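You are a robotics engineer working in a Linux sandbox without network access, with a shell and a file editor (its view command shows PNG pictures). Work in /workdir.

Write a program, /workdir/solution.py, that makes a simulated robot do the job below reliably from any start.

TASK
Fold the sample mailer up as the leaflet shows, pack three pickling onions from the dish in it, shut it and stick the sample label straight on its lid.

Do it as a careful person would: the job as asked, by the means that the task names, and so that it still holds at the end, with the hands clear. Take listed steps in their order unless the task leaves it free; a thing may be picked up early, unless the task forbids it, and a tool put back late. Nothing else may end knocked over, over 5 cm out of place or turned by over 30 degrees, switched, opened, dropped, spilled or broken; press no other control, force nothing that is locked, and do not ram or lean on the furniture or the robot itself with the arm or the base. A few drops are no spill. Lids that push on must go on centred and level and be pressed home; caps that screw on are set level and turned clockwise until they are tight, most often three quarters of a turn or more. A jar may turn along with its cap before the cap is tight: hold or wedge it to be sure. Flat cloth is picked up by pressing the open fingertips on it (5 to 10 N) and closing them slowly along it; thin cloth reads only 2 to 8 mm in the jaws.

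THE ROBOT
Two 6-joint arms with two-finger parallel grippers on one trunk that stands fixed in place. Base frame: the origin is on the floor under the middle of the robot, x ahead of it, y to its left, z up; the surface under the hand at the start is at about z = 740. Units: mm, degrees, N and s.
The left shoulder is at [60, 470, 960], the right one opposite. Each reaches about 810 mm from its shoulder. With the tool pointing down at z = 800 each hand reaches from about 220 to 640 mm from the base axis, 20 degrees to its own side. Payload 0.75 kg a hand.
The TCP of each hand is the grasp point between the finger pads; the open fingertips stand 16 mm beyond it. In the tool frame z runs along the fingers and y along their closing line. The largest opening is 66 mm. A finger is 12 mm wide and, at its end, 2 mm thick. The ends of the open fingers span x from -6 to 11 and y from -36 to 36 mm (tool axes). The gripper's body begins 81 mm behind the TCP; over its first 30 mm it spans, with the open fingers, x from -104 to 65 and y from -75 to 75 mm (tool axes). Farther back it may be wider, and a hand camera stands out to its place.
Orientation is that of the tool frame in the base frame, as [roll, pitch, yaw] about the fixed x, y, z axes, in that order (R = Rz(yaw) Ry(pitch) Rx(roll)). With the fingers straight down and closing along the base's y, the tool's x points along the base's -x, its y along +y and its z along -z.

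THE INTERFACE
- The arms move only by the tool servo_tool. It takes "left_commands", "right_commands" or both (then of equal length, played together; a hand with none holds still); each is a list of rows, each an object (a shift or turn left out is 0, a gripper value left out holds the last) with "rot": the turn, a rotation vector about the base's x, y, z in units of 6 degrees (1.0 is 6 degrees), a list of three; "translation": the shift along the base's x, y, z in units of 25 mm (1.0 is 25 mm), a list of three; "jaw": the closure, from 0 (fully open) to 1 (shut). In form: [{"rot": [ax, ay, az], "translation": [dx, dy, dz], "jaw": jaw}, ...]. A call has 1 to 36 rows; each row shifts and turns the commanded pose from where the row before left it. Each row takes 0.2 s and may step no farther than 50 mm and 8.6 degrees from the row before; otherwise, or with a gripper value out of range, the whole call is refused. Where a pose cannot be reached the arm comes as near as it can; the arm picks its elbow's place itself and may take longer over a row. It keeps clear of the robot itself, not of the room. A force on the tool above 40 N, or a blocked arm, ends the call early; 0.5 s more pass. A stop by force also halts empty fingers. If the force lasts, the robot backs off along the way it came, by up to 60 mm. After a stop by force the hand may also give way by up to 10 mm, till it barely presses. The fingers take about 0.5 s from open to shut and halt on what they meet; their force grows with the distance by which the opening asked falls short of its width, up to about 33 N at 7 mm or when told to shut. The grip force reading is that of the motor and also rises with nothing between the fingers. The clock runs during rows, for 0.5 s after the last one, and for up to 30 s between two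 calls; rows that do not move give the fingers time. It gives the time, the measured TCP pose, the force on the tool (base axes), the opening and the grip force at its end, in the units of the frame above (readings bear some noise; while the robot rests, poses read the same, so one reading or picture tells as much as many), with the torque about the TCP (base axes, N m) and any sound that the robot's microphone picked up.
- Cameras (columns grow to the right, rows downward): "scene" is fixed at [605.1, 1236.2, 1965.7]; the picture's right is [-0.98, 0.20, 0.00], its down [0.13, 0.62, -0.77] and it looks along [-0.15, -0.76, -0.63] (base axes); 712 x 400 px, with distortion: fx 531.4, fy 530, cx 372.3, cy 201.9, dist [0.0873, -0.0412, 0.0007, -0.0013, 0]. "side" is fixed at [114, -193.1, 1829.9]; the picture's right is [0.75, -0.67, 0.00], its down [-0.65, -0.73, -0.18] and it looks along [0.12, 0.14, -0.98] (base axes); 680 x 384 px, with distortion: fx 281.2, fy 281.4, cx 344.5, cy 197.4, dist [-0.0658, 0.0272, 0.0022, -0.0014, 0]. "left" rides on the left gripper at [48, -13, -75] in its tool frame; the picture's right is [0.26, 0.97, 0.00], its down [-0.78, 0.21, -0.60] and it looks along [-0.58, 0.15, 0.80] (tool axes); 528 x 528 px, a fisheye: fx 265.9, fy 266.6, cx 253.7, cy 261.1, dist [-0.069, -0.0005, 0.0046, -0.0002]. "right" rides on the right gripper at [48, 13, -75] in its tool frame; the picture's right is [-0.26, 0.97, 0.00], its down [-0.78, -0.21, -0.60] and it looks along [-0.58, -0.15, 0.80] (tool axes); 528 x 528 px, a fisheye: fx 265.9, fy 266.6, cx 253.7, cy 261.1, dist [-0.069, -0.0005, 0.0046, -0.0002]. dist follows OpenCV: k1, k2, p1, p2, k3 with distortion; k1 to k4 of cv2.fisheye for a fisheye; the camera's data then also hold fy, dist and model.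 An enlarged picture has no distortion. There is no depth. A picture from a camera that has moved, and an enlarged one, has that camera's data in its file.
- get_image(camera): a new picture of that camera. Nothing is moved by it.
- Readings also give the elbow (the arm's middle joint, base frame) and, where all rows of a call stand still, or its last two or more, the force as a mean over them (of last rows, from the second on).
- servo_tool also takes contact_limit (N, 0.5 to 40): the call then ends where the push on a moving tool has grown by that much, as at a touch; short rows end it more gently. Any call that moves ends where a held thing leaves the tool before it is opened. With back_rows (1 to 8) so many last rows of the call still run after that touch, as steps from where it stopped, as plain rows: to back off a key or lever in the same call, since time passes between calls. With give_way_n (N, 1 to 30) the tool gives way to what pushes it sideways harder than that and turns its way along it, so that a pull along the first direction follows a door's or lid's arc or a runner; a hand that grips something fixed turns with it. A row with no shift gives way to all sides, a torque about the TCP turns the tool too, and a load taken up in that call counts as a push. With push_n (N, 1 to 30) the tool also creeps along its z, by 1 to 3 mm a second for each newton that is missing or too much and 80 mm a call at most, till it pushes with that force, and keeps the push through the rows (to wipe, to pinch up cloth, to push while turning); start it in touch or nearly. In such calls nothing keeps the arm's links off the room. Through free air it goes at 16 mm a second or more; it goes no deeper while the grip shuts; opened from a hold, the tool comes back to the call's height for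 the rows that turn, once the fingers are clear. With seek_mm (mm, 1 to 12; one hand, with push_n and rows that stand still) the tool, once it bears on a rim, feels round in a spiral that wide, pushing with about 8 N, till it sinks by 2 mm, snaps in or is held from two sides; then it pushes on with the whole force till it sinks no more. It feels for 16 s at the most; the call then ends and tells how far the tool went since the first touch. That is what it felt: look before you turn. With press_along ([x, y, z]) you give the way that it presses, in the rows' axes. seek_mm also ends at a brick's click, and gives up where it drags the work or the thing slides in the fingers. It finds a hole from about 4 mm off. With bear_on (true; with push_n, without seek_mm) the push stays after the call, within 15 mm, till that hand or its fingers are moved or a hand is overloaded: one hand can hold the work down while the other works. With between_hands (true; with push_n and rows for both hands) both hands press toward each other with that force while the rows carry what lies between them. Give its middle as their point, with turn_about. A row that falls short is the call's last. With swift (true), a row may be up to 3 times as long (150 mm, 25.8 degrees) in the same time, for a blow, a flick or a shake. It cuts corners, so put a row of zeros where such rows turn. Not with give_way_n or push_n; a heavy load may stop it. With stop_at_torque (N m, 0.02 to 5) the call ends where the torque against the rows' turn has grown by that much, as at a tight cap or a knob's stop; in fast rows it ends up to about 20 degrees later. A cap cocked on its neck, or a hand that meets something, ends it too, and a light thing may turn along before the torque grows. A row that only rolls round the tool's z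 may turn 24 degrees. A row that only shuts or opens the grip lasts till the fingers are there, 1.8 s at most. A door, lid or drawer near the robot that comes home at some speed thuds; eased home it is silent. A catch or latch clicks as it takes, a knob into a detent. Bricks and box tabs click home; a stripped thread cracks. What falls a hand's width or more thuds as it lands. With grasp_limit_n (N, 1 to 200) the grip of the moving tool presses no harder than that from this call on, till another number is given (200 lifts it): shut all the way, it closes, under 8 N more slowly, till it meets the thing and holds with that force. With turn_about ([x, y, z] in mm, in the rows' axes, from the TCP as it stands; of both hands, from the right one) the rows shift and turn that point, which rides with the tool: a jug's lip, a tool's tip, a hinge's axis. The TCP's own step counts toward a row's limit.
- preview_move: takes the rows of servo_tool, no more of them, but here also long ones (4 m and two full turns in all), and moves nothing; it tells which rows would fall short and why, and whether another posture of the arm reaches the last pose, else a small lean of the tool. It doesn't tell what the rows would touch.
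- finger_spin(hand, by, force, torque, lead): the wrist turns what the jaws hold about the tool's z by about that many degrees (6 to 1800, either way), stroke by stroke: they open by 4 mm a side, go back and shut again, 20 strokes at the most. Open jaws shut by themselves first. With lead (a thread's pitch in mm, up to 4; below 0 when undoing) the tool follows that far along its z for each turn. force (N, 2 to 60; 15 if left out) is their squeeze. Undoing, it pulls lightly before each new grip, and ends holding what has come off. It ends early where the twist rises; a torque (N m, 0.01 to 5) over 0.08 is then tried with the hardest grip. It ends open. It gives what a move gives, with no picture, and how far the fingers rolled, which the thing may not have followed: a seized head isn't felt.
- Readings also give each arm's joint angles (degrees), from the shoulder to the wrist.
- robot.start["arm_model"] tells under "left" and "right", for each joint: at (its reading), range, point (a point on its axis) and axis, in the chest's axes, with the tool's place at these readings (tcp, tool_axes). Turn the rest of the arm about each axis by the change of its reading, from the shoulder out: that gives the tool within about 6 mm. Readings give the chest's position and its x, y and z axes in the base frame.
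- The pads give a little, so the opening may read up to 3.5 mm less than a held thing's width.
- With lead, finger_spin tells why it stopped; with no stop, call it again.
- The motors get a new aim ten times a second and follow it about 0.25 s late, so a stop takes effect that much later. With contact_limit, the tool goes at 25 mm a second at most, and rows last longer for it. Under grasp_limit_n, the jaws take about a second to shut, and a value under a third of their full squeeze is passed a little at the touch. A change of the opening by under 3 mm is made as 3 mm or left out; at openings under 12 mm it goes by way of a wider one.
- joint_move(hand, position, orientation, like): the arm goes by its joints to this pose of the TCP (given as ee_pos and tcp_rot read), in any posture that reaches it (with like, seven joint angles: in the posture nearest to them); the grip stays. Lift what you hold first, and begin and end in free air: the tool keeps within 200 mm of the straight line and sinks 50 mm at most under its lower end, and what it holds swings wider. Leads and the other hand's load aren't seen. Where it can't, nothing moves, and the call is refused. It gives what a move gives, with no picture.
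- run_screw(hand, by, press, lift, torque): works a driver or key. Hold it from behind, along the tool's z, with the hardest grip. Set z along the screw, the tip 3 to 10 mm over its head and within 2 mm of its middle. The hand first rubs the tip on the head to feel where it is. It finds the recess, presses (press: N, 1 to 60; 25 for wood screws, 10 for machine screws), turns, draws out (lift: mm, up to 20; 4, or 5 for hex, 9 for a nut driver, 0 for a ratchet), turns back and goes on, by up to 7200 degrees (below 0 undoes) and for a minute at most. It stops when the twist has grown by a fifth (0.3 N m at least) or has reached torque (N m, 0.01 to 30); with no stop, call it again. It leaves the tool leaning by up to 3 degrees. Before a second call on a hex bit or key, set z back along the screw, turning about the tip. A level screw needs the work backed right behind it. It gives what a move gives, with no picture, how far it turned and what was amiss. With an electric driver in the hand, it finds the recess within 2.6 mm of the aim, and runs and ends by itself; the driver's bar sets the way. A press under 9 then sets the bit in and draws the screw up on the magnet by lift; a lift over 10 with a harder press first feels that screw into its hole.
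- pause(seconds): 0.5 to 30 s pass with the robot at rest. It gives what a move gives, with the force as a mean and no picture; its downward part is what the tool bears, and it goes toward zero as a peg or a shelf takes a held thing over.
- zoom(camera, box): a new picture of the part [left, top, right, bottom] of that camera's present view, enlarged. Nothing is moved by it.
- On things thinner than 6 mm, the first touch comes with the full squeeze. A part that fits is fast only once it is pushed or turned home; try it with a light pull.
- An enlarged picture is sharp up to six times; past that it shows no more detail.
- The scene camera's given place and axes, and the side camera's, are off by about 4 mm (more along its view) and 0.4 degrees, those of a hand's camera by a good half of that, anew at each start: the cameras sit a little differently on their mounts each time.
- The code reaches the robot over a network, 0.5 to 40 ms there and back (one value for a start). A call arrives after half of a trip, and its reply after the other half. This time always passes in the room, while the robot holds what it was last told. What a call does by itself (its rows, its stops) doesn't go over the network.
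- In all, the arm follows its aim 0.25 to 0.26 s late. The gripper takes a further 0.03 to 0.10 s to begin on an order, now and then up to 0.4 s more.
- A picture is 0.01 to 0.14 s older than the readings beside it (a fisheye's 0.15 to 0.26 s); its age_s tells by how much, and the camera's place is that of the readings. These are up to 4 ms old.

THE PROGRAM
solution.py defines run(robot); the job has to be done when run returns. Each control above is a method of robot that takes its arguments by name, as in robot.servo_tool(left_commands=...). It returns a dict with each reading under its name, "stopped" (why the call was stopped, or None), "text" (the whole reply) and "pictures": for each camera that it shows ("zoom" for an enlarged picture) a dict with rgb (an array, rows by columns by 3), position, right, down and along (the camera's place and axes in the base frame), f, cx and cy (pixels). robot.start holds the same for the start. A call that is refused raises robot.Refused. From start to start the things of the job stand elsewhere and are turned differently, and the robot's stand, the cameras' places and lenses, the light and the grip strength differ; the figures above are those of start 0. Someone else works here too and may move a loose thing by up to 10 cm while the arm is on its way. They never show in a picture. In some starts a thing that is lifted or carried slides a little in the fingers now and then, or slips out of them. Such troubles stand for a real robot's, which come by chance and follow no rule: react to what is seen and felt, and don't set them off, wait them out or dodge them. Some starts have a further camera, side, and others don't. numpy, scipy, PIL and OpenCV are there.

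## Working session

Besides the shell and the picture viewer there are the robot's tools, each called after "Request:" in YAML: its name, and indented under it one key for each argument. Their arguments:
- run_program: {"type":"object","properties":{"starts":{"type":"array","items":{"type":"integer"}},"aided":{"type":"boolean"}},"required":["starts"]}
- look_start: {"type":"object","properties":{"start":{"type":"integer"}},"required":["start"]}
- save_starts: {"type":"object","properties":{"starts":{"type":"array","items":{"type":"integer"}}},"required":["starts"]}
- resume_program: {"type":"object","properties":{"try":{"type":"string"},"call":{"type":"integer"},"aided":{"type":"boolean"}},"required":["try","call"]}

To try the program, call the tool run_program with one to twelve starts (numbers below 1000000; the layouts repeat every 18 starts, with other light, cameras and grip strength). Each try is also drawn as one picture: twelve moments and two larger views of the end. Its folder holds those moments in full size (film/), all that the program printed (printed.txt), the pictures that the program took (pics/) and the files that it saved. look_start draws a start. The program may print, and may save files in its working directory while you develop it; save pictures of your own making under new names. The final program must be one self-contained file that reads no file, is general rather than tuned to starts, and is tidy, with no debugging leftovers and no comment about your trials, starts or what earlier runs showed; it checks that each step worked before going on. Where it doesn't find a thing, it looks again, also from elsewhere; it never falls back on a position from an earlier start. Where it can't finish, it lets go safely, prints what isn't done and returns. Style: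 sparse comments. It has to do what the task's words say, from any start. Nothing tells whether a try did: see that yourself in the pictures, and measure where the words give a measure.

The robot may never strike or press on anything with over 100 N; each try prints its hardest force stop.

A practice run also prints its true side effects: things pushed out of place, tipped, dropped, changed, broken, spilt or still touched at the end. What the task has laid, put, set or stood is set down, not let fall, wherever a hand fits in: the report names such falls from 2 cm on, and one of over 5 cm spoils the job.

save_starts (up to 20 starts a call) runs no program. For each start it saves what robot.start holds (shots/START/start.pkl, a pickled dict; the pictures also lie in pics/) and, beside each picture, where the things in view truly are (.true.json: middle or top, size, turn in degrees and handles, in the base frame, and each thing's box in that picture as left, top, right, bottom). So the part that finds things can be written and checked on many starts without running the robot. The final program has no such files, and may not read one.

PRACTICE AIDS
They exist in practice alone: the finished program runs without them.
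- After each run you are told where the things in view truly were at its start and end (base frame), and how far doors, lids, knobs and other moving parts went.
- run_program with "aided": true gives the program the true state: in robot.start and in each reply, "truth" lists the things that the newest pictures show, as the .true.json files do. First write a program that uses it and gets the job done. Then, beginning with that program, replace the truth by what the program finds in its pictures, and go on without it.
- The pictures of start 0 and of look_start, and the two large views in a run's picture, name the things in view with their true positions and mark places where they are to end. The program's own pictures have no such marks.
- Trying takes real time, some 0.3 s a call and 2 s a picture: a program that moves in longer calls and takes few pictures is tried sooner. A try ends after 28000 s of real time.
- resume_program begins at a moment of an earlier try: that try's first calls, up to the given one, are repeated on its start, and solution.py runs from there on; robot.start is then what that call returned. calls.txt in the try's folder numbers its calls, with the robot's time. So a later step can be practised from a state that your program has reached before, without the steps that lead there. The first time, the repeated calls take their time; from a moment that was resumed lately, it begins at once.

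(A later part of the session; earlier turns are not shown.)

```bash
cd /workdir; cat src/i_pack.py src/j_label.py
```

```text
# Flaps of the lid: a point on the crease, the way out, the hand's tilt, its start behind the lid, its push, its last opening.
TUCK = (vec(22, 109.8), vec(0, 1), 30, -20, 2.5, 22)
WING = (vec(87.3, 60), vec(1, 0), 60, -34, 1.2, 0)
FLAP = 62


class Packer(Folder):
    """The onions and the lid."""

    def onions(self, shots):
        """The onions in view: those outside the mailer, and (in its frame) those in it."""
        found = [(p, apply(inv(self.mailer.T), p)) for p in find_onions(shots, self.mailer)]
        return [p for p, q in found if np.any(np.abs(q[:2]) > (100, 60))], [q for _, q in found if np.all(np.abs(q[:2]) < (85, 50))]

    def find_dish(self, least):
        """Looks for loose onions, from further places while fewer than that many show. The dish lies along their row."""
        rig, hand = self.rig, self.hand(-1)
        for at in ((330, 330, 950), (420, 280, 960), (300, 420, 940), (330, 120, 980)):
            self.go(-1, pose(aim(-Z, -X), at), 0)
            loose = self.onions([rig.shot(name) for name in (hand.name, *rig.fixed)])[0]
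            if len(loose) >= least:
                break
        if len(loose) >= 3:
            middle = np.mean(loose[:3], 0)
            self.row = np.linalg.svd(loose[:3] - middle)[2][0]
            dish = pose(np.column_stack([self.row, np.cross(Z, self.row), Z]), (*middle[:2], TABLE))
            self.around["dish"] = apply(dish, box_points((-122, -47, 0), (122, 47, 18), 10))
        self.around["onions"] = np.reshape([p + box_points((-18, -18, -18), (18, 18, 22)) for p in loose], (-1, 3))
        log("onions", loose)
        return loose

    def grasp_pose(self, middle):
        """A hand over an onion, pitched as it will be in the mailer, with its camera on a side that the arm allows."""
        for side in (-1, 1):
            hand = self.hand(side)
            for across in (self.row, np.cross(Z, self.row)):
                for camera in sorted((np.cross(Z, across), np.cross(across, Z)), key=lambda d: d @ vec(1, side, 0)):
                    T = pose(aim(camera * sin(20) - Z * cos(20), camera), middle + 4 * Z)
                    with suppress(OutOfReach):
                        if min(hand.posture(shifted(T, up * Z))[4] for up in (0, 90)) > 15 and clearance(T, 0, BOUNDS) > 5:
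                            return side, T
        raise OutOfReach("an onion lies out of reach")

    def pick(self, middle):
        """Takes up an onion, following it if it has been moved. Tells which hand has it, and from where."""
        rig = self.rig
        for _ in range(3):
            side, T = self.grasp_pose(middle)
            hand = self.hand(side)
            self.go(side, shifted(T, 75 * Z), 0.1, 100)
            near = self.onions([rig.shot(hand.name)])[0]
            if not near:
                raise Moved("an onion has been moved")
            middle, last = min(near, key=lambda p: np.linalg.norm(p - middle)), middle
            log("onion", last, middle, [t['centre'] for t in rig.robot.get_image(camera=hand.name).get('truth', []) if t['name'] == 'pickling onion'])
            if np.linalg.norm(middle - last) < 20:
                break
        T = shifted(T, middle - last)
        rig.fly({hand: [shifted(T, -40 * T[:3, 2])]}, within=1.5)
        rig.move({hand: [T]}, speed=10)
        rig.move({hand: [(T, 1)] * 8}, grasp_limit_n=8)
        log("grip", hand.width, rig.reply['left_grasp_force'], (hand.T - T)[:3, 3])
        rig.move({hand: [shifted(T, 80 * Z)]}, speed=16)
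        if not self.has_onion(side):
            raise Failed("an onion was missed")
        return side, T

    def has_onion(self, side):
        return 28 < self.hand(side).width < 56

    def set_down(self, side, T):
        rig, hand = self.rig, self.hand(side)
        rig.fly({hand: [shifted(T, 12 * Z)]}, speed=12, within=2)
        rig.move({hand: [T]}, speed=4)
        rep(self, 'set %s' % (hand.T - T)[:3, 3])
        rig.move({hand: [(hand.aimed, 1 - min(hand.width + 11, 66) / 66)] * 4}, grasp_limit_n=200)
        rig.move({hand: [shifted(T, 85 * Z)]}, speed=12)

    def put(self, side, u, v):
        """Sets the onion in a hand on the mailer's floor."""
        for _ in range(3):
            back = turn(X, np.interp(v, (-22, 20), (8, 24))) @ lean(-side * u / 4.5)
            T = self.tool(side, vec(side * u, v, 29) - 16 * back, back, Y)
            self.go(side, shifted(T, 85 * Z), 1, 105)
            if self.look() < 6:
                break
        if not self.has_onion(side):
            raise Failed("an onion slipped")
        self.set_down(side, T)

    def count(self, expected):
        """Looks into the mailer, from further places while fewer onions show than are expected."""
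        shots = []
        for u, tilt in ((15, 10), (50, 5), (-25, 20)):
            self.go(-1, self.tool(-1, vec(u, -20, 120), turn(X, 25) @ lean(tilt), Y), 0, 130)
            shots.append(self.rig.shot("left"))
            self.packed = self.onions(shots)[1]
            log("packed", self.packed)
            if len(self.packed) >= expected:
                break

    def on_lid(self, side, u, s, n, tilt, gap, finger=False):
        """Jaws across the lid; s runs up from its hinge and n out of its inner face. finger: the tip on that side is meant."""
        F = panel_frames(self.mailer.angles)["lid"]
        back, camera = F[:3, :3] @ vec(sin(tilt), cos(tilt), 0), F[:3, :3] @ vec(-cos(tilt), sin(tilt), 0)
        return self.tool(side, apply(F, (u, 121.4 + s, n)), back, camera, F[:3, 2] if finger else None, gap), 1 - gap / 66

    def over_wing(self, side):
        """Open jaws on either side of a wing: clear of it, and at the lid."""
        n = 27 * sin(self.angle("wing" + suffix(side)))
        return self.on_lid(side, 170, 100, n, 75, 66), self.on_lid(side, 70, 72, n, 75, 66)

    def hold_lid(self, side):
        hand, (clear, near) = self.hand(side), self.over_wing(side)
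        self.go(side, *clear)
        self.confirm()
        self.rig.fly({hand: [near]}, speed=15, within=1.5)
        self.rig.move({hand: [self.on_lid(side, 70, 72, 0, 75, 0)] * 4}, grasp_limit_n=200)

    def flap_path(self, side, flap):
        """One finger sweeps a flap of the lid round to its inner face while the other passes behind the lid."""
        hinge, out, tilt, behind, force, _ = flap
        steps = (75, behind, 0), (38, behind, 0), (40, 10, 1), (36, 32, 1), (26, 42, 0.8), (8, 46, 0.4), (-14, 42, 0), (-30, 31, 0)
        return [(*self.on_lid(side, *hinge + d * out, n, tilt, 66, True), self.along(side, -force * push * Y)) for d, n, push in steps]

    def crease_flap(self, side, flap):
        """Ends with the flap squeezed toward the lid."""
        rig, hand, holder, path = self.rig, self.hand(side), self.hand(-side), self.flap_path(side, flap)
        hinge, out, tilt, _, _, gap = flap
        self.go(side, *path[0][:2])
        rig.fly({hand: [path[1]]}, speed=15)
        for T, jaw, push in path[2:]:
            self.work({hand: [(T, jaw, push)], holder: [(holder.aimed, None, -push)]}, speed=6)
            rep(self, 'swept %s %s' % tuple(self.mailer.T[:3, :3].T @ (h.T - h.aimed)[:3, 3] for h in rig.hands), 'wingL', 'wingR', 'tuck', 'lid')
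        steps = (-2, 52), (2, 38), (gap / 2 + 2, gap + 12), *[(gap / 2, gap)] * 4
        self.work({hand: [self.on_lid(side, *hinge - 36 * out, n, tilt, g) for n, g in steps]}, speed=4, grasp_limit_n=15)
        rep(self, 'squeezed %.1f' % hand.width, 'wingL', 'wingR', 'tuck', 'lid', 'back')

    def leave_flap(self, side, flap):
        hand, (hinge, out, tilt, *_) = self.hand(side), flap
        back = [step[:2] for step in self.flap_path(side, flap)[:3:-1]] + [self.on_lid(side, *hinge + 75 * out, 36, tilt, 66, True)]
        self.rig.move({hand: [(hand.aimed, 0)] * 2 + back}, speed=8, grasp_limit_n=200)
        rep(self, 'left', 'wingL', 'wingR', 'tuck', 'lid', 'back')

    def fold_wing(self, side):
        """Ends with the wing pinched flat on the lid, which the jaws feel as two layers of card."""
        for _ in range(3):
            self.crease_flap(side, WING)
            if 4.5 < self.hand(side).width < 12:
                return self.expect(**{"wing" + suffix(side): 170})
            self.leave_flap(side, WING)
            self.look(**{"wing" + suffix(side): (-40, 110)})
        raise Failed("a wing of the lid won't fold")

    def crease_lid(self):
        """One hand holds the lid while the other folds the tuck flap and its own wing; then they swap."""
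        side = 1 if self.angle("wingL") < max(45, self.angle("wingR")) else -1
        self.hold_lid(-side)
        for _ in range(3):
            if self.angle("tuck") < FLAP:
                self.crease_flap(side, TUCK)
                self.leave_flap(side, TUCK)
                self.expect(tuck=78)
                self.look(tuck=(0, 110))
        self.fold_wing(side)
        clear, near = self.over_wing(-side)
        self.rig.move({self.hand(-side): [near] * 3 + [clear]}, speed=12)
        self.fold_wing(-side)
        self.expect(wingR=95, wingL=95)
        self.leave_flap(-side, WING)
        self.leave_flap(side, WING)

    def corner_pose(self, lid, tuck, s, r=28):
        """One fingertip on the lid, s from its hinge, and the other on the tuck flap."""
        frames = panel_frames({**self.mailer.angles, "lid": lid, "tuck": tuck})
        rear, front = apply(frames["lid"], (15, 121.4 + s, -2)), apply(frames["tuck"], (15, 231.2 + r, -2))
        gap = np.linalg.norm(rear - front)
        back = np.cross(X, rear - front) / gap * cos(20) + X * sin(20)
        return self.tool(1, (rear + front) / 2, back, X), 1 - gap / 66

    def shut(self):
        """Pinches the tuck flap in toward the lid, swings both down till the flap is behind the front wall, and presses the lid home."""
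        rig, hand, lid = self.rig, self.hand(1), self.angle("lid")
        N = ('lid', 'tuck', 'back', 'front', 'wingL', 'wingR')

        def on_top(a, pitch, gap):
            at = apply(panel_frames({**self.mailer.angles, "lid": a})["lid"], (15, 205, -2))
            return self.tool(1, at, turn(X, pitch) @ lean(20), X, Y, gap), 1 - gap / 66

        T, _ = self.corner_pose(lid, 120, 96)
        self.go(1, shifted(T, 60 * Z), 1 - 56 / 66, 200)
        self.confirm()
        rig.fly({hand: [shifted(T, 30 * Z)]}, within=1.5)
        self.work({hand: [shifted(T, 15 * Z), (T, 1 - 44 / 66)]}, speed=5)
        rep(self, 'down', *N)
        steps = [(a, self.corner_pose(a, t, s)) for a, t, s in
                 ((lid, 120, 96), (15, 120, 94), (30, 120, 91), (45, 120, 88), (56, 120, 86), (66, 118, 84)) if a >= lid]
        steps += [(p[0], on_top(*p)) for p in ((68, 30, 44), (72, 20, 60), (82, 10, 66), (91, 5, 66), (95, 5, 66))]
        for a, step in steps:
            self.work({hand: [step] * 2}, speed=4, spin=4)
            rep(self, 'arc %d %s' % (a, self.mailer.T[:3, :3].T @ (hand.T - hand.aimed)[:3, 3]), *N)
            if np.linalg.norm(difference(hand.T, hand.aimed)[:3]) > 25:
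                raise Failed("the lid is blocked")
            self.expect(lid=min(a, 90))
        self.lift_off(1)
        self.expect(tuck=90)


LID_TOP = 67.5


class Labeller(Packer):
    """The label: its free end is curled up between upright fingers, then it is laid on the lid."""

    def find_label(self):
        """Where the label lies on its feeder."""
        rig, hand = self.rig, self.hand(1)
        for at in ((340, -385, 940), (400, -330, 980), (300, -440, 960)):
            self.go(1, pose(aim(-Z, -X), at), 0)
            shots = [rig.shot(hand.name)]
            if (place := spot_label(shots)) is not None:
                place, clear = fit_label(shots, place)
                log("label", place, round(clear, 2))
                if clear > 0.2:
                    self.around["feeder"] = apply(label_frame(place, TABLE), box_points((-22, -60, 0), (99, 60, 76), 10))
                    return place
        raise Failed("there is no label on the feeder")

    def take_label(self):
        rig, hand = self.rig, self.hand(1)
        place = self.find_label()
        self.go(1, label_frame(place) @ pose(aim(-Z, -Y), (10, 45, 60)), 0)
        place, clear = fit_label([rig.shot(hand.name)], place, reach=6)
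        log("label", place, round(clear, 2))
        if clear < 0.2:
            raise Moved("the label has been moved")
        L = label_frame(place)

        def at(along, up, gap=66.0, tilt=8):
            """The tip of the finger on the robot's side, measured from the label's free end."""
            R = aim(-lean(-tilt), -Y)
            return L @ pose(R, vec(along - 45, 0, up) - R @ (2, -np.sign(R[0, 1]) * gap / 2, 16)), 1 - gap / 66

        self.go(1, *at(-5, 20), 100)
        self.land({hand: at(-5, -9.2)[0]}, 3)
        rig.move({hand: [(*at(-4, -8), np.zeros(3))] * 2}, speed=3)
        rig.move({hand: [at(1, -6), at(5, -2), at(11, 4), at(17, 9)]}, speed=2)
        label_state(self, 'curl', L)
        rig.move({hand: [at(17, 9, gap) for gap in (58, 50, 42, 34, 26, 18, 10, 0, 0, 0)]}, speed=4, grasp_limit_n=200)
        rig.move({hand: [at(40, 35, 0), at(85, 85, 0), at(95, 110, 0)]}, speed=4.5)
        label_state(self, 'off', L)

    def lay_label(self, free=63):
        rig, hand, holder = self.rig, self.hand(1), self.hand(-1)

        def at(v, w, slope=50, gap=0):
            """The lower fingertip, measured from where the label's far end is to lie."""
            return self.tool(1, vec(17, 44 + v, LID_TOP + w), lean(90 - slope, -90), X, -Y, gap), 1 - gap / 66

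        for _ in range(3):
            self.go(1, *at(-free * cos(50), free * sin(50) + 20), 170)
            if self.look() < 6:
                break
        rig.fly({hand: [at(-free * cos(50), free * sin(50) + 4)]}, within=1)
        rig.move({hand: [at(-(free - 1.5) * cos(a), (free - 1.5) * sin(a)) for a in (46, 46, 35, 22, 8, 8)]}, speed=3)
        label_state(self, 'lay', self.mailer.T)
        T = self.tool(-1, vec(-12, 24, LID_TOP), lean(52, 15), facing(52, 15, 90))
        self.go(-1, shifted(T, 22 * Z), 1, 120)
        self.touch({holder: T}, 6)
        rig.move({hand: [at(1.5 - free, 7, 50, gap) for gap in (7, 14, 20, 20)]})
        rig.move({hand: [at(-20 - free, 8, 50, 20), at(-38 - free, 8, 52, 20)]}, speed=3)
        label_state(self, 'pulled', self.mailer.T)
        self.lift_off(1, -1)

    def label_on_lid(self):
        """The label's place on the lid (u, v and its turn from straight), if it is there."""
        rig, T = self.rig, self.mailer.T
        self.go(1, self.tool(1, vec(45, 0, 140), lean(10), -X), 1, 140)
        place, clear = fit_label([rig.shot("right")], vec(*apply(T, (17, 0, 0))[:2], self.mailer.place[2] + 90), TABLE + LID_TOP, 20)
        found = vec(*apply(inv(T), (*place[:2], TABLE))[:2], place[2] - self.mailer.place[2] - 90)
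        log("on lid", found, round(clear, 2))
        return found if clear > 0.25 else None

    def smooth_label(self, u, v):
        """Wipes the label down, along its middle and its sides, while the other hand holds the lid."""
        rig, hand = self.rig, self.hand(1)

        def at(across, along):
            return self.tool(1, vec(u + across, v + along, LID_TOP), lean(25, -20), facing(25, -20, 0))

        T = self.tool(-1, vec(66, 0, LID_TOP), lean(34))
        self.travel({hand: (shifted(at(0, 40), 20 * Z), 1), self.hand(-1): (shifted(T, 20 * Z), 1)}, 120)
        self.confirm()
        self.touch({self.hand(-1): T}, 9)
        height = self.touch({hand: at(0, 40)}, 4)[0]
        stops = np.array([(0, 40), (0, 36), (0, -42), (18, -40), (18, 40), (-18, 40), (-18, -44)])
        for a, b in zip(stops, stops[1:]):
            self.work({hand: [(shifted(at(*b), height * Z), 1, self.along(1, vec(*2 * unit(b - a), -4)))]}, speed=5)
        label_state(self, 'wiped', self.mailer.T)
        self.lift_off(1, -1)
```

```bash
cd /workdir; for n in 112 113 123; do echo "#### $n"; grep -v "touch\|^saved\|^bring" runs/122_start$n/log.txt | sed -n '/side_wallL/,$p' | cut -c1-150 | head -60; done
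```

```text
#### 112
== 8 side_wallL
look34 confirm [376 -61 -90] err [-2.9 -4.1  0.2] sup 360
look35 bring [381 -65 -90] err [-3.2 -3.9 -0.1] sup 633
look36 confirm [381 -66 -90] err [-3.1 -4.7 -0.1] sup 471
    edge err [-3.4  1.2 -0.4] w 66.0 g 1.0 [386, -59, 741, -90, 0] 
    seat err [-2.1  0.9  0.6] w 60.6 g 3.1 [386, -59, 741, -90, 0] 
    top 57 True err [-5.5  0.9 -1.9] w 57.2 g 3.0 [386, -59, 741, -90, 0] innerL=13 topL=13 outerL=2
    top err [-2.9  1.5 -2. ] w 36.6 g 0.5 [386, -60, 741, -90, 0] innerL=16 topL=47 outerL=10
look37 loosen [383 -64 -90] err [-2.8 -4.3 -0.4] sup 323 topL=4/19~5 innerL=20/4~6
swept o74 t32 i9 at [386, -60, -90] 
look38 loosen [383 -64 -90] err [-2.9 -4.  -0.4] sup 383 front=77/79~1 back=83/84~0 outerL=34/nan~1 topL=4/21 innerL=20/5~4
nudged 88 f86 b84 at [386, -60, -90] 
nudged 88 f86 b88 at [386, -60, -90] l:cam-innerL 0 r:cam-lid 9
look39 right_up [383 -64 -90] err [-2.5 -4.3 -0.5] sup 359 front=84/86~1 back=88/89~0 topL=4/21 innerL=20/5
nudged 91 f90 b89 at [386, -60, -90] r:cam-lid 9
look40 right_up [383 -64 -90] err [-3.2 -3.7 -0.5] sup 323 front=88/90~3 back=88/89~0 topL=4/21
out o33 t21 i5 f90 b89 at [386, -60, -90] r:cam-lid 9
up o90 t22 i5 f90 b89 at [386, -60, -90] r:cam-lid 9
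   brk [ 1.1 -2.1 -0.1] o90 t35 i5 f90 b89 at [386, -60, -90] r:cam-lid 9
   brk [ 0.8 -1.7  0.8] o90 t55 i6 f90 b89 at [386, -60, -90] r:cam-lid 9
   brk [ 0.5 -3.3  1.8] o90 t80 i6 f90 b89 at [386, -60, -90] r:cam-lid 9
   brk [ 2.3 -4.1  3.3] o90 t97 i7 f90 b89 at [386, -60, -90] r:cam-lid 9
   brk [ 3.9 -4.5  6.3] o90 t100 i12 f90 b89 at [386, -60, -90] r:cam-lid 9
   brk [ 3.1 -2.   0.9] o77 t76 i7 f90 b89 at [386, -60, -90] r:cam-lid 9
   brk [ 0.7 -2.3 -3.1] o76 t92 i9 f90 b89 at [386, -60, -90] r:cam-lid 9
   brk [ 1.2 -3.8 -0.2] o78 t94 i10 f90 b89 at [386, -60, -90] r:cam-lid 9
   brk [ 2.4 -3.9  3.6] o78 t92 i12 f90 b89 at [386, -60, -90] r:cam-lid 9
   brk [ 4.3 -3.4  8.8] o79 t89 i17 f90 b89 at [386, -60, -90] r:cam-lid 9
   brk [ 2.8 -2.1  0.1] o72 t84 i8 f90 b89 at [386, -60, -90] r:cam-lid 9
   brk [-0.3 -2.6 -3. ] o70 t95 i10 f90 b89 at [386, -60, -90] r:cam-lid 9
   brk [-0.1 -2.9  0.4] o71 t94 i12 f90 b88 at [386, -60, -90] r:cam-lid 9
   brk [ 1.4 -3.7  4.5] o72 t92 i14 f90 b88 at [386, -60, -90] r:cam-lid 9
   brk [ 3.3 -4.4  9.3] o74 t88 i20 f90 b89 at [386, -60, -90] r:cam-lid 8
TROUBLE the top of a side wall won't bend side_wall>roll>raise_strip
look41 withdraw [381 -67 -91] err [-2.9 -4.4 -0.6] sup 340 front=87/90~1 back=88/88~0 outerL=51/49~1 topL=19/53~6 innerL=41/6~5
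look42 attempt [381 -67 -91] err [-2.8 -3.6 -0.6] sup 456 front=87/nan~1 back=88/nan~0 outerL=52/49~1 topL=18/53~6 innerL=40/6~5
== 9 side_wallL
look43 confirm [381 -67 -91] err [-2.9 -3.7 -0.6] sup 321 innerL=40/6
STOP stopped in row 14 (left hand): the held thing left the tool; the comma
STOP stopped in row 3 (right hand): the force on the tool passed its limit 
TROUBLE a hand jammed on the card: stopped in row 3 (right hand): the force on the tool passed its limit at 40 N (the readings are from after the stop
look44 withdraw [390 -90 -92] err [-2.1 -3.3 -0.8] sup 315 front=96/89~1 back=87/88~0 outerL=52/49~1 topL=17/53~6 innerL=40/6~5
look45 attempt [389 -71 -93] err [-2.8 -4.3  0. ] sup 437 front=87/nan~1 back=87/nan~0 outerL=41/38~2 topL=12/41~6 innerL=31/3~6
== 10 side_wallL
look46 confirm [390 -72 -93] err [-2.3 -4.5  0. ] sup 294 topL=11/41 innerL=30/3
out o39 t41 i3 f89 b87 at [394, -65, -93] 
up o82 t59 i6 f89 b87 at [394, -65, -93] 
   brk [ 3.4 -2.2  1.3] o82 t69 i7 f89 b87 at [394, -65, -93] 
   brk [ 2.5 -2.1 -1.6] o82 t86 i9 f89 b87 at [394, -65, -93] 
   brk [ 2.7 -3.9 -0.7] o84 t94 i10 f89 b87 at [394, -65, -93] 
   brk [ 3.9 -3.8  2.7] o84 t92 i13 f89 b87 at [394, -65, -93] 
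   brk [ 5.4 -3.7  6.8] o85 t91 i17 f89 b87 at [394, -65, -93] 
   brk [ 4.8 -1.9  2. ] o77 t77 i8 f89 b87 at [394, -65, -93] 
   brk [ 2.1 -2.2 -1.7] o76 t90 i10 f89 b87 at [394, -65, -93] 
   brk [ 2.  -3.8  0.1] o78 t93 i11 f89 b87 at [394, -65, -93] 
   brk [ 3.7 -4.7  3.5] o79 t91 i13 f89 b88 at [394, -65, -93] r:cam-lid 12
   brk [ 5.5 -4.9  8.3] o80 t89 i16 f89 b88 at [394, -65, -93] r:cam-lid 11
   brk [ 4.2 -2.6  1.7] o74 t81 i9 f89 b88 at [394, -65, -93] 
   brk [ 2.4 -3.7 -2.2] o74 t92 i11 f89 b88 at [394, -65, -93] 
   brk [ 1.8 -5.3  0.2] o75 t93 i12 f89 b88 at [394, -65, -93] 
#### 113
== 7 side_wallL
look36 confirm [382 -26 -89] err [ 1.1  1.8 -0.4] sup 351
look37 bring [382 -56 -91] err [0.8 3.  0.3] sup 610
look38 confirm [382 -57 -91] err [0.5 2.1 0.2] sup 439
    edge err [-4.6  1.3  0.1] w 66.1 g 0.0 [381, -59, 741, -91, 0] 
    seat err [-0.5 -0.9  0.2] w 59.7 g 3.5 [381, -59, 741, -91, 0] 
    top 53 True err [-6.9 -0.1 -3.5] w 53.6 g 3.1 [381, -59, 741, -91, 0] innerL=12 topL=12 outerL=2
    top err [-4.4  1.  -2.9] w 33.8 g 0.8 [381, -59, 741, -91, 0] innerL=15 topL=45 outerL=12
look39 loosen [382 -58 -91] err [ 0.8  1.3 -0. ] sup 303 topL=11/17~5 innerL=8/2~6
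    edge err [-3.3  0.7  0.1] w 66.1 g 0.5 [381, -60, 741, -91, 0] innerL=2 topL=17
    seat err [ 5.8 -1.2  5.2] w 35.7 g 4.3 [381, -60, 741, -91, 0] innerL=9 topL=26
    top 14 False err [ 7.6 -3.   3. ] w 12.5 g 3.4 [381, -59, 741, -91, 0] innerL=13 topL=36 outerL=11
look40 loosen [381 -58 -91] err [0.2 2.5 0.2] sup 263 topL=12/18~5 innerL=10/3~6
    edge err [-3.6  0.3 -0.1] w 66.1 g 0.0 [380, -60, 741, -91, 0] innerL=3 topL=18
    seat err [ 8.9 -3.9  4.1] w 35.0 g 2.4 [380, -60, 741, -91, 0] innerL=10 topL=28
    top 12 False err [10.  -6.4  2.3] w 12.5 g 3.0 [380, -60, 741, -91, 0] innerL=13 topL=36 outerL=12
look41 loosen [381 -57 -91] err [1.3 2.8 0.2] sup 260 topL=12/18~5 innerL=9/3~6
    edge err [-4.3 -0.3 -0.1] w 66.1 g 1.3 [380, -60, 741, -91, 0] innerL=3 topL=18
    seat err [ 7.9 -4.4  4.2] w 35.7 g 3.5 [380, -60, 741, -91, 0] innerL=10 topL=27
    top 14 False err [ 8.3 -6.2  1.4] w 13.7 g 4.4 [380, -60, 741, -91, 0] innerL=12 topL=36 outerL=11
look42 loosen [381 -57 -91] err [1.1 2.6 0.1] sup 260 topL=12/18~5 innerL=9/3~6
TROUBLE a side wall won't come off the table side_wall>loosen
look43 withdraw [379 -61 -91] err [0.6 2.4 0.2] sup 365 front=77/78~1 back=80/81~0 outerL=-0/nan~2 topL=13/18~6 innerL=9/3~6
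look44 attempt [378 -60 -91] err [0.3 2.7 0.3] sup 448 front=76/nan~1 back=80/nan~0 outerL=-0/0~2 topL=13/18~6 innerL=8/3~6
== 8 side_wallL
look45 confirm [379 -61 -91] err [0.5 2.2 0.2] sup 344 innerL=8/3
    edge err [-5.4  1.5 -0. ] w 66.1 g 0.0 [379, -62, 741, -91, 0] innerL=3 topL=18
    seat err [ 6.6 -1.7  5.3] w 34.6 g 2.2 [379, -62, 741, -91, 0] innerL=10 topL=28
    top 14 False err [ 9.1 -4.   3.5] w 11.8 g 2.6 [379, -62, 741, -91, 0] innerL=13 topL=37 outerL=12
look46 loosen [380 -60 -91] err [1.1 2.4 0.1] sup 261 topL=13/18~5 innerL=8/3~6
    edge err [-4.6  0.9 -0. ] w 66.1 g 0.9 [379, -62, 741, -91, 0] innerL=3 topL=18
    seat err [ 9.8 -4.3  5.9] w 33.1 g 3.5 [379, -62, 741, -91, 0] innerL=11 topL=31
    top 14 False err [10.3 -6.   1.8] w 11.0 g 5.5 [379, -62, 741, -91, 0] innerL=15 topL=38 outerL=10
look47 loosen [380 -60 -91] err [1.2 2.3 0.1] sup 259 topL=14/18~5 innerL=8/3~6
swept o76 t30 i8 at [379, -62, -91] 
look48 loosen [380 -58 -91] err [1.4 4.  0. ] sup 308 front=77/78~1 back=80/81~0 outerL=34/nan~1 innerL=7/3~3
nudged 88 f87 b81 at [379, -62, -91] 
nudged 88 f87 b87 at [379, -62, -91] l:cam-innerL 1 r:cam-lid 11
look49 right_up [380 -59 -91] err [1.3 2.6 0. ] sup 250 front=85/87~1 back=87/87~0
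out o35 t19 i3 f87 b87 at [379, -62, -91] r:cam-lid 11
up o90 t20 i4 f87 b87 at [379, -62, -91] r:cam-lid 11
   brk [-2.2 -1.  -0.7] o90 t26 i4 f87 b87 at [379, -62, -91] r:cam-lid 11
   brk [-2.7  2.7  1.3] o91 t46 i4 f87 b87 at [379, -62, -91] r:cam-lid 11
   brk [-3.   1.2  4.4] o91 t62 i4 f87 b87 at [380, -62, -91] r:cam-lid 12
   brk [-0.4  0.7  6.3] o91 t88 i4 f86 b86 at [380, -62, -91] 
   brk [ 2.8 -0.8  0.7] o81 t75 i7 f86 b86 at [380, -62, -91] 
   brk [ 0.3 -1.  -2.1] o80 t90 i9 f86 b86 at [380, -62, -91] 
   brk [ 1.2 -2.3  0.7] o82 t94 i9 f86 b86 at [380, -62, -91] 
   brk [ 4.1 -3.7  3.8] o85 t93 i9 f88 b86 at [380, -62, -91] 
   brk [ 7.4 -5.5  8.6] o89 t93 i9 f89 b86 at [380, -62, -91] 
   brk [ 1.5 -0.5 -0.4] o78 t83 i6 f88 b86 at [380, -62, -91] 
   brk [-1.  -0.8 -3.3] o77 t95 i8 f88 b86 at [380, -62, -91] 
   brk [-0.4 -1.8  0.7] o80 t94 i10 f88 b86 at [380, -62, -91] 
   brk [ 1.7 -2.6  4.8] o81 t93 i10 f88 b87 at [380, -62, -91] r:cam-lid 11
   brk [ 6.2 -4.5  8.1] o86 t92 i11 f88 b90 at [380, -63, -91] r:cam-lid 7
TROUBLE the top of a side wall won't bend side_wall>roll>raise_strip
look50 withdraw [379 -63 -91] err [ 1.2  2.3 -0.3] sup 199 front=85/88~1 back=87/88~0 outerL=64/48~3 topL=16/54~6 innerL=9/4~6
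look51 attempt [379 -63 -91] err [ 1.3  2.1 -0.2] sup 354 front=86/nan~1 back=87/nan~0 outerL=60/48~3 topL=14/54~6 innerL=7/4~6
== 9 side_wallL
look52 confirm [379 -63 -91] err [ 0.8  2.1 -0.2] sup 200
#### 123
== 7 side_wallL
look30 confirm [372 -10 -90] err [-1.  -4.8  0.4] sup 428
look31 bring [383 -39 -91] err [-1.9 -4.   0.2] sup 649
look32 confirm [383 -40 -91] err [-1.9 -5.2  0.2] sup 523
    edge err [-4.   1.9 -0.3] w 65.9 g 0.5 [387, -34, 741, -91, 0] 
    seat err [-2.3  2.7  0. ] w 60.5 g 3.7 [387, -34, 741, -91, 0] 
    top 53 True err [-7.5  2.6 -3.7] w 53.8 g 3.4 [387, -34, 741, -91, 0] innerL=14 topL=14
    top err [-3.9  2.1 -4.3] w 36.2 g 1.4 [387, -34, 741, -91, 0] innerL=13 topL=48 outerL=11
look33 loosen [386 -39 -91] err [-1.4 -4.8  0. ] sup 414 topL=11/20~5 innerL=9/1~6
    edge err [-5.1  1.2 -0.2] w 65.9 g 0.1 [387, -34, 741, -91, 0] topL=20
    seat err [10.2 -1.8  7.4] w 30.2 g 3.1 [387, -34, 741, -91, 0] innerL=11 topL=33
    top 14 False err [10.4 -5.6  2.9] w 12.0 g 3.6 [387, -34, 741, -91, 0] innerL=12 topL=39 outerL=12
look34 loosen [386 -38 -91] err [-1.1 -4.2 -0.1] sup 409 topL=14/21~5 innerL=11/3~6
swept o73 t35 i8 at [387, -34, -91] 
look35 loosen [386 -38 -91] err [-1.3 -4.1 -0.1] sup 436 front=76/79~1 back=77/78~0 outerL=33/nan~1 topL=14/21 innerL=8/3~3
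nudged 88 f88 b78 at [387, -34, -91] 
nudged 88 f88 b87 at [387, -34, -91] l:cam-innerL -0
look36 right_up [386 -38 -91] err [-1.3 -4.1 -0.1] sup 436 front=86/88~3 back=86/87~0 topL=14/21 innerL=9/3
out o35 t21 i3 f88 b87 at [387, -34, -91] 
up o89 t23 i3 f88 b86 at [387, -34, -91] 
   brk [ 1.6 -0.3  2.5] o90 t34 i3 f88 b86 at [387, -34, -91] 
   brk [ 1.9 -0.1  2.8] o90 t51 i6 f88 b86 at [387, -34, -91] 
   brk [ 2.  -1.6  3.8] o90 t74 i6 f88 b86 at [387, -34, -91] 
   brk [ 2.5 -2.7  3.3] o90 t98 i6 f88 b86 at [387, -34, -91] 
   brk [ 4.6 -2.3  7.4] o90 t99 i10 f88 b86 at [387, -34, -91] 
   brk [ 4.2 -0.4  1.9] o80 t76 i4 f88 b86 at [387, -34, -91] 
   brk [ 2.4 -0.8 -0.7] o79 t89 i6 f88 b86 at [387, -34, -91] 
   brk [ 2.3 -1.9  0.5] o80 t95 i7 f88 b86 at [387, -34, -91] 
   brk [ 3.8 -3.2  3.9] o83 t93 i9 f88 b87 at [387, -34, -91] 
   brk [ 7.9 -5.1  7.6] o88 t93 i10 f88 b89 at [387, -34, -91] r:cam-lid 9
   brk [ 3.7 -0.3  1.6] o78 t79 i5 f88 b88 at [387, -34, -91] r:cam-lid 12
   brk [ 2.1 -0.6 -0.9] o78 t90 i6 f88 b88 at [387, -34, -91] r:cam-lid 12
   brk [ 1.1 -2.3  0.5] o79 t95 i8 f88 b88 at [387, -34, -91] r:cam-lid 12
   brk [ 2.2 -2.3  4. ] o80 t93 i11 f88 b88 at [387, -34, -91] r:cam-lid 12
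   brk [ 3.4 -2.5  8.6] o80 t90 i15 f88 b88 at [387, -34, -91] r:cam-lid 12
TROUBLE the top of a side wall won't bend side_wall>roll>raise_strip
look37 withdraw [384 -41 -91] err [-1.4 -3.9 -0.2] sup 333 front=86/88~1 back=86/87~0 outerL=65/49~3 topL=14/53~7 innerL=9/3~6
look38 attempt [384 -41 -91] err [-1.1 -3.8 -0.3] sup 460 front=92/nan~6 back=86/nan~0 outerL=65/49~4 topL=14/53~7 innerL=9/3~7
== 8 side_wallL
look39 confirm [383 -41 -91] err [-1.6 -3.7 -0.3] sup 306 innerL=9/3
STOP stopped in row 6 (left hand): the held thing left the tool; the comman
wide o66 t61 i6 f88 b85 at [392, -40, -93] l:rail-innerL 3 r:cam-lid 10
pinch 50 o54 t72 i13 f88 b85 at [392, -40, -93] l:rail-innerL 4 r:cam-lid 10
pinch 50 g15 o56 t75 i12 f88 b85 at [392, -40, -93] l:rail-innerL 4 r:cam-lid 10 hands 35
pinch 49 g26 o56 t74 i12 f88 b85 at [392, -40, -93] l:rail-innerL 4 r:cam-lid 10 hands 35
pinch 49 g26 o56 t74 i12 f88 b85 at [392, -40, -93] l:rail-innerL 4 r:cam-lid 10 hands 34
drag 49 [3.2 7.9 9.6] [-24.4  13.8 -14.7] o36 t96 i13 f88 b85 at [392, -40, -93] l:cam-innerL 4 r:cam-lid 10
drag 49 [ 0.3 10.5 18.2] [-24.9  13.9 -11.8] o35 t97 i12 f88 b85 at [392, -40, -93] l:cam-front 4 r:cam-lid 10
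drag 49 [-3.3 15.2 24.5] [-24.8  14.2  -8.1] o35 t98 i12 f88 b85 at [392, -40, -93] l:cam-front 4 r:cam-lid 10
eased 49 o46 t83 i12 f88 b85 at [392, -40, -93] l:rail-innerL 4 r:cam-lid 10
STOP stopped in row 5 (left hand): the held thing left the tool; the comman
off o55 t46 i-0 f88 b84 at [390, -39, -92] 
up o75 t-22 i-3 f88 b84 at [391, -40, -92] l:cam-innerL 0
ridge [ 4.1  0.4 15.7] o82 t-41 i-4 f88 b84 at [391, -40, -92] l:cam-innerL 0
look40 attempt [384 -46 -90] err [-1.  -4.  -0.5] sup 478 front=87/nan~2 back=83/nan~0 outerL=27/49~2 topL=70/-1~7 innerL=92/-0~8
== 9 side_wallL
look41 confirm [384 -46 -90] err [-1.5 -4.2 -0.5] sup 316 innerL=92/-0
nudged 88 f88 b89 at [387, -40, -89] l:cam-innerL -5 r:cam-lid 8
look42 right_up [385 -44 -90] err [-1.5 -3.8 -0.5] sup 314 front=85/88~3 back=87/88~0 topL=70/-1 innerL=92/-0
out o48 t-0 i-0 f88 b88 at [387, -40, -89] r:cam-lid 11
```

```bash
cd /workdir; for d in runs/122_start* runs/12[01]_*; do [ -f $d/log.txt ] || continue; echo "#### $d"; grep "^== .*side_wall\|   brk\|^break\|    top\|^wide\|^ridge\|HEARD\|TROUBLE" $d/log.txt | sed -n '/side_wall/,$p' | sed 's/ at \[.*//; s/ f[0-9]* b[0-9]*//; s/err \[.*\] w/w/; s/\[[-0-9, ]*, 741.*\]//' | awk '/brk/{gsub(/[\[\]]/," ");printf "(%s %s %s %s)",$4,$5,$6,$7; b=1; next}{if(b)print ""; b=0; print substr($0,1,90)}' | head -24; done 2>&1 | cut -c1-330 | head -230
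```

```text
#### runs/122_start108
#### runs/122_start109
== 7 side_wallL
    top 57 True w 57.0 g 3.5  innerL=13 topL=13 outerL=2
    top w 38.3 g 0.3  innerL=14 topL=46 outerL=11
    top 11 False w 11.9 g 3.4  innerL=13 topL=38 outerL=11
(-1.6 o90 t37 i3)(-1. o90 t68 i3)(2.4 o90 t79 i3)(4.4 o90 t97 i4)(6.9 o90 t99 i11)(-1.5 o81 t82 i5)(-3.9 o80 t95 i7)(0. o82 t94 i9)(4. o82 t93 i11)(8.3 o82 t91 i16)(-2.2 o76 t88 i7)(-3.7 o77 t95 i9)(0.5 o77 t93 i11)(4.7 o77 t92 i12)(9.1 o78 t90 i16)
TROUBLE the top of a side wall won't bend side_wall>roll>raise_strip
== 8 side_wallL
wide o90 t99 i45
HEARD click, click
ridge [-4.   1.5 18.7] o90 t95 i86
== 9 side_wallR
    top 45 True w 45.9 g 2.8  outerL=90 innerL=86 topL=94 innerR=14 topR=15
    top w 22.7 g 1.3 [383, 49, 742, -90, 0] outerL=90 innerL=86 topL=94 innerR=17 topR=45 
    top 13 False w 13.2 g 3.3 [382, 49, 743, -90, 1] outerL=90 innerL=86 innerR=15 topL=95
    top 13 False w 10.3 g 5.2 [382, 49, 743, -90, 1] innerR=17 outerL=90 innerL=86 topL=95
(-0.7 o90 t42 i6)(-0.6 o90 t70 i6)(1. o90 t88 i6)(2.1 o90 t99 i9)(5.4 o90 t99 i14)
break o90 t99 i14
wide o90 t100 i44
HEARD click, click
ridge [-2.1  1.2 18.4] o90 t92 i88
#### runs/122_start111
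== 6 side_wallL
    top 55 True w 55.6 g 2.2  innerL=12 topL=12 outerL=2
    top w 38.5 g 1.0  innerL=13 topL=46 outerL=12
    top 12 False w 12.6 g 3.5  innerL=11 topL=38 outerL=12
    top 16 False w 13.9 g 3.3  innerL=10 topL=38 outerL=10
    top 13 False w 13.7 g 3.1  innerL=10 topL=37 outerL=11
TROUBLE a side wall won't come off the table side_wall>loosen
== 7 side_wallL
    top 13 False w 12.8 g 3.4  innerL=11 topL=37 outerL=12
    top 13 False w 11.4 g 4.0  innerL=12 topL=40 outerL=11
    top 14 False w 12.4 g 3.9  innerL=11 topL=39 outerL=10
    top 13 False w 9.2 g 4.0  innerL=14 topL=41 outerL=11
TROUBLE a side wall won't come off the table side_wall>loosen
== 8 side_wallL
    top 13 False w 11.5 g 4.5  innerL=12 topL=38 outerL=12
    top 14 False w 13.7 g 3.3  innerL=10 topL=38 outerL=11
    top 13 False w 12.0 g 3.3  innerL=11 topL=39 outerL=12
    top 15 False w 13.3 g 2.3  innerL=11 topL=38 outerL=11
TROUBLE a side wall won't come off the table side_wall>loosen
#### runs/122_start112
== 8 side_wallL
    top 57 True w 57.2 g 3.0  innerL=13 topL=13 outerL=2
    top w 36.6 g 0.5  innerL=16 topL=47 outerL=10
(-0.1 o90 t35 i5)(0.8 o90 t55 i6)(1.8 o90 t80 i6)(3.3 o90 t97 i7)(6.3 o90 t100 i12)(0.9 o77 t76 i7)(-3.1 o76 t92 i9)(-0.2 o78 t94 i10)(3.6 o78 t92 i12)(8.8 o79 t89 i17)(0.1 o72 t84 i8)(-3. o70 t95 i10)(0.4 o71 t94 i12)(4.5 o72 t92 i14)(9.3 o74 t88 i20)
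TROUBLE the top of a side wall won't bend side_wall>roll>raise_strip
== 9 side_wallL
TROUBLE a hand jammed on the card: stopped in row 3 (right hand): the force on the tool pa
== 10 side_wallL
(1.3 o82 t69 i7)(-1.6 o82 t86 i9)(-0.7 o84 t94 i10)(2.7 o84 t92 i13)(6.8 o85 t91 i17)(2. o77 t77 i8)(-1.7 o76 t90 i10)(0.1 o78 t93 i11)(3.5 o79 t91 i13)(8.3 o80 t89 i16)(1.7 o74 t81 i9)(-2.2 o74 t92 i11)(0.2 o75 t93 i12)(4. o76 t91 i15)(8.7 o77 t89 i18)
TROUBLE the top of a side wall won't bend side_wall>roll>raise_strip
#### runs/122_start113
== 7 side_wallL
    top 53 True w 53.6 g 3.1  innerL=12 topL=12 outerL=2
    top w 33.8 g 0.8  innerL=15 topL=45 outerL=12
    top 14 False w 12.5 g 3.4  innerL=13 topL=36 outerL=11
    top 12 False w 12.5 g 3.0  innerL=13 topL=36 outerL=12
    top 14 False w 13.7 g 4.4  innerL=12 topL=36 outerL=11
TROUBLE a side wall won't come off the table side_wall>loosen
== 8 side_wallL
    top 14 False w 11.8 g 2.6  innerL=13 topL=37 outerL=12
    top 14 False w 11.0 g 5.5  innerL=15 topL=38 outerL=10
(-0.7 o90 t26 i4)(1.3 o91 t46 i4)(4.4 o91 t62 i4)(6.3 o91 t88 i4)(0.7 o81 t75 i7)(-2.1 o80 t90 i9)(0.7 o82 t94 i9)(3.8 o85 t93 i9)(8.6 o89 t93 i9)(-0.4 o78 t83 i6)(-3.3 o77 t95 i8)(0.7 o80 t94 i10)(4.8 o81 t93 i10)(8.1 o86 t92 i11)
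TROUBLE the top of a side wall won't bend side_wall>roll>raise_strip
== 9 side_wallL
wide o61 t63 i10
ridge [0.7 8.6 9.3] o12 t79 i15
#### runs/122_start114
== 8 side_wallL
    top 50 True w 50.3 g 3.1  innerL=14 topL=14
    top w 35.1 g 1.4  innerL=15 topL=44 outerL=10
    top 14 False w 12.9 g 3.7  innerL=14 topL=36 outerL=12
(1.2 o90 t37 i6)(1.6 o90 t57 i7)(2.3 o90 t80 i7)(3.2 o90 t97 i7)(5.9 o90 t99 i12)
break o90 t99 i12
wide o90 t99 i42
ridge [-2.9  1.1 21.6] o90 t70 i109
== 9 side_wallL
wide o87 t66 i79
HEARD click, click
ridge [ 1.6 -2.  16.8] o90 t92 i89
== 10 side_wallR
    top 49 True w 49.5 g 2.2  innerL=89 outerL=90 topL=92 innerR=13 topR=13 outerR=3
    top w 30.0 g 1.1 [382, 33, 742, -89, 0] innerL=88 outerL=90 topL=92 innerR=14 topR=47 
    top 16 False w 16.0 g 2.8 [381, 33, 744, -89, 2] innerR=12 innerL=88 outerL=90 topL=92
(1.6 o90 t38 i5)(1.3 o90 t61 i6)(2.9 o90 t77 i6)(3.4 o90 t94 i6)(5.9 o90 t99 i10)
break o90 t99 i10
wide o90 t99 i44
ridge [-2.2 -0.2 19.2] o80 t56 i66
== 11 side_wallR
wide o88 t81 i67
HEARD click, click
ridge [-0.7  0.4 18.4] o90 t93 i87
#### runs/122_start115
== 7 side_wallL
    top 57 True w 57.8 g 3.4  innerL=13 topL=14
    top w 57.2 g 1.8  innerL=49 topL=21
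(1.8 o91 t24 i27)(0.6 o91 t62 i28)(2.8 o91 t73 i28)(3.7 o90 t84 i32)(4.3 o90 t88 i41)
break o90 t88 i41
wide o89 t95 i51
HEARD click, click
ridge [-3.8  0.6 18.1] o90 t91 i89
== 8 side_wallR
    top 50 True w 50.4 g 3.0  innerL=90 outerL=90 topL=91 innerR=13 topR=13 outerR=2
    top w 29.8 g 0.3  innerL=90 outerL=90 topL=91 innerR=14 topR=51 outerR=9
(-0.6 o90 t47 i6)(-1. o90 t74 i6)(1.1 o90 t84 i7)(1.6 o90 t99 i8)(4.1 o90 t100 i14)
break o90 t100 i14
wide o90 t100 i44
HEARD click, click
ridge [-0.3  1.5 19.3] o90 t91 i89
#### runs/122_start116
== 6 side_wallL
    top 56 True w 56.6 g 2.7  innerL=14 topL=14
    top w 36.4 g 1.1  innerL=15 topL=46 outerL=11
(0.8 o90 t38 i5)(0.5 o90 t60 i6)(2.7 o90 t78 i6)(2.8 o90 t97 i7)(5.2 o90 t100 i14)
break o90 t100 i14
wide o90 t99 i42
HEARD click, click
ridge [ 1.1 -2.2 19.2] o90 t92 i88
== 7 side_wallR
    top 51 True w 51.9 g 3.7  outerL=90 innerL=88 topL=92 innerR=13 topR=13 outerR=2
    top w 21.1 g 0.6 [384, 31, 742, -90, 0] outerL=90 innerL=88 topL=92 innerR=15 topR=53 
(-1.6 o90 t46 i4)(-0.5 o90 t69 i4)(1.7 o90 t90 i5)(2.8 o90 t99 i7)(5.3 o90 t100 i13)
break o90 t100 i13
wide o90 t99 i45
HEARD click, click
ridge [-0.8  1.3 17.6] o90 t90 i89
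#### runs/122_start118
== 6 side_wallL
    top 55 True w 55.3 g 2.8  innerL=13 topL=13
    top w 20.2 g 0.1  topL=2
    top 52 True w 52.9 g 2.6  innerL=14 topL=16
    top w 29.6 g 0.8  innerL=16 topL=49 outerL=11
(1.6 o90 t40 i7)(1.8 o90 t57 i8)(1.7 o90 t82 i8)(1.9 o90 t98 i9)(4.9 o90 t99 i14)
break o90 t99 i14
wide o90 t99 i42
ridge [-1.9  0.9 19.7] o84 t54 i75
== 7 side_wallL
wide o87 t53 i79
HEARD click, click
ridge [-3.4  1.1 21.2] o90 t53 i86
== 8 side_wallR
    top 48 True w 48.5 g 2.9  outerL=90 innerL=87 topL=94 innerR=14 topR=14 outerR=2
    top w 28.2 g 0.1 [389, 64, 742, -89, 0] outerL=90 innerL=87 topL=94 innerR=14 topR=49 
    top 12 False w 12.2 g 3.0 [388, 63, 744, -90, 2] innerR=14 outerL=90 innerL=86 topL=94
(0.2 o90 t42 i5)(0.2 o90 t59 i6)(2.1 o90 t76 i6)(2.1 o90 t94 i6)(4.9 o90 t99 i11)
break o90 t99 i11
wide o90 t100 i40
HEARD click, click
ridge [ 0.5  1.7 15.7] o90 t85 i94
#### runs/122_start120
== 6 side_wallL
    top 57 True w 57.4 g 3.2  innerL=14 topL=14
    top w 37.0 g 0.7  innerL=14 topL=48 outerL=11
    top 13 False w 12.9 g 2.7  innerL=11 topL=36 outerL=14
(1.2 o90 t37 i4)(0.2 o90 t64 i6)(2. o90 t79 i6)(2.6 o90 t97 i6)(5.6 o90 t100 i12)
break o90 t100 i12
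wide o90 t99 i42
HEARD click, click
ridge [-1.7 -1.5 18. ] o90 t84 i95
== 7 side_wallR
    top 52 True w 52.5 g 3.3  innerL=95 outerL=90 topL=86 innerR=15 topR=15
    top w 26.4 g 1.0  innerL=95 outerL=90 topL=86 innerR=14 topR=53 outerR=10
    top 14 False w 6.3 g 6.7 [385, 31, 745, -90, 2] innerL=94 outerL=90 innerR=17 topL=86 
(-0.1 o90 t40 i4)(0.6 o90 t60 i4)(2. o90 t84 i5)(5.2 o90 t91 i6)(7. o90 t100 i12)(1.9 o81 t76 i6)(0.6 o80 t85 i7)(0.3 o81 t94 i9)(3.7 o81 t92 i12)(8.1 o82 t89 i18)(2.6 o78 t78 i8)(-1.4 o77 t91 i10)(0.6 o79 t93 i10)(4. o79 t91 i14)(8.5 o79 t88 i18)
TROUBLE the top of a side wall won't bend side_wall>roll>raise_strip
== 8 side_wallR
wide o66 t58 i10
ridge [-0.1 -4.4 16.1] o75 t-37 i-0
== 9 side_wallR
wide o68 t47 i25
ridge [ 2.6 -3.1 17.1] o85 t-46 i-2
TROUBLE the left hand can't reach [ 378. -129.  853.] pack_one>put>go>travel>cross>posture
#### runs/122_start122
== 8 side_wallL
    top 38 True w 38.4 g 4.8  innerL=16 topL=14
    top w 3.6 g 10.4  innerL=63 topL=14 outerL=13
(2.2 o90 t9 i38)(2.6 o90 t31 i47)(5.1 o90 t45 i44)(4. o90 t68 i44)(3. o86 t83 i46)
break o86 t83 i46
wide o88 t92 i53
HEARD click, click
ridge [-0.1 -0.5 17.5] o90 t91 i89
== 9 side_wallR
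    top 49 True w 49.4 g 3.6  innerL=89 outerL=90 topL=91 innerR=13 topR=13 outerR=2
    top w 26.3 g 0.4  innerL=89 outerL=90 topL=91 innerR=15 topR=50 outerR=10
(-0.1 o90 t38 i4)(1.5 o90 t53 i5)(5.4 o90 t52 i5)(8.4 o90 t65 i5)(3.2 o90 t52 i7)(1.6 o90 t68 i10)(3.8 o89 t77 i10)(1.7 o90 t98 i11)(5.3 o90 t99 i14)
break o90 t99 i14
wide o89 t98 i47
HEARD click, click
ridge [ 0.5  2.9 18. ] o90 t93 i86
TROUBLE a hand felt no surface under it place_label>take_label>land>touch
#### runs/122_start123
== 7 side_wallL
    top 53 True w 53.8 g 3.4  innerL=14 topL=14
    top w 36.2 g 1.4  innerL=13 topL=48 outerL=11
    top 14 False w 12.0 g 3.6  innerL=12 topL=39 outerL=12
(2.5 o90 t34 i3)(2.8 o90 t51 i6)(3.8 o90 t74 i6)(3.3 o90 t98 i6)(7.4 o90 t99 i10)(1.9 o80 t76 i4)(-0.7 o79 t89 i6)(0.5 o80 t95 i7)(3.9 o83 t93 i9)(7.6 o88 t93 i10)(1.6 o78 t79 i5)(-0.9 o78 t90 i6)(0.5 o79 t95 i8)(4. o80 t93 i11)(8.6 o80 t90 i15)
TROUBLE the top of a side wall won't bend side_wall>roll>raise_strip
== 8 side_wallL
wide o66 t61 i6
ridge [ 4.1  0.4 15.7] o82 t-41 i-4
== 9 side_wallL
(-1. o90 t28 i1)(0.5 o90 t49 i1)(3.8 o90 t64 i1)(6. o90 t89 i1)(2.9 o82 t71 i4)(0.7 o80 t85 i5)(1. o80 t94 i6)(4.4 o82 t94 i8)(8.8 o86 t93 i9)(2.1 o78 t79 i4)(-0.2 o77 t90 i5)(0.6 o78 t96 i6)(4.7 o79 t94 i9)(9. o80 t90 i15)
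TROUBLE the top of a side wall won't bend side_wall>roll>raise_strip
#### runs/120_start88
#### runs/121_start88
```

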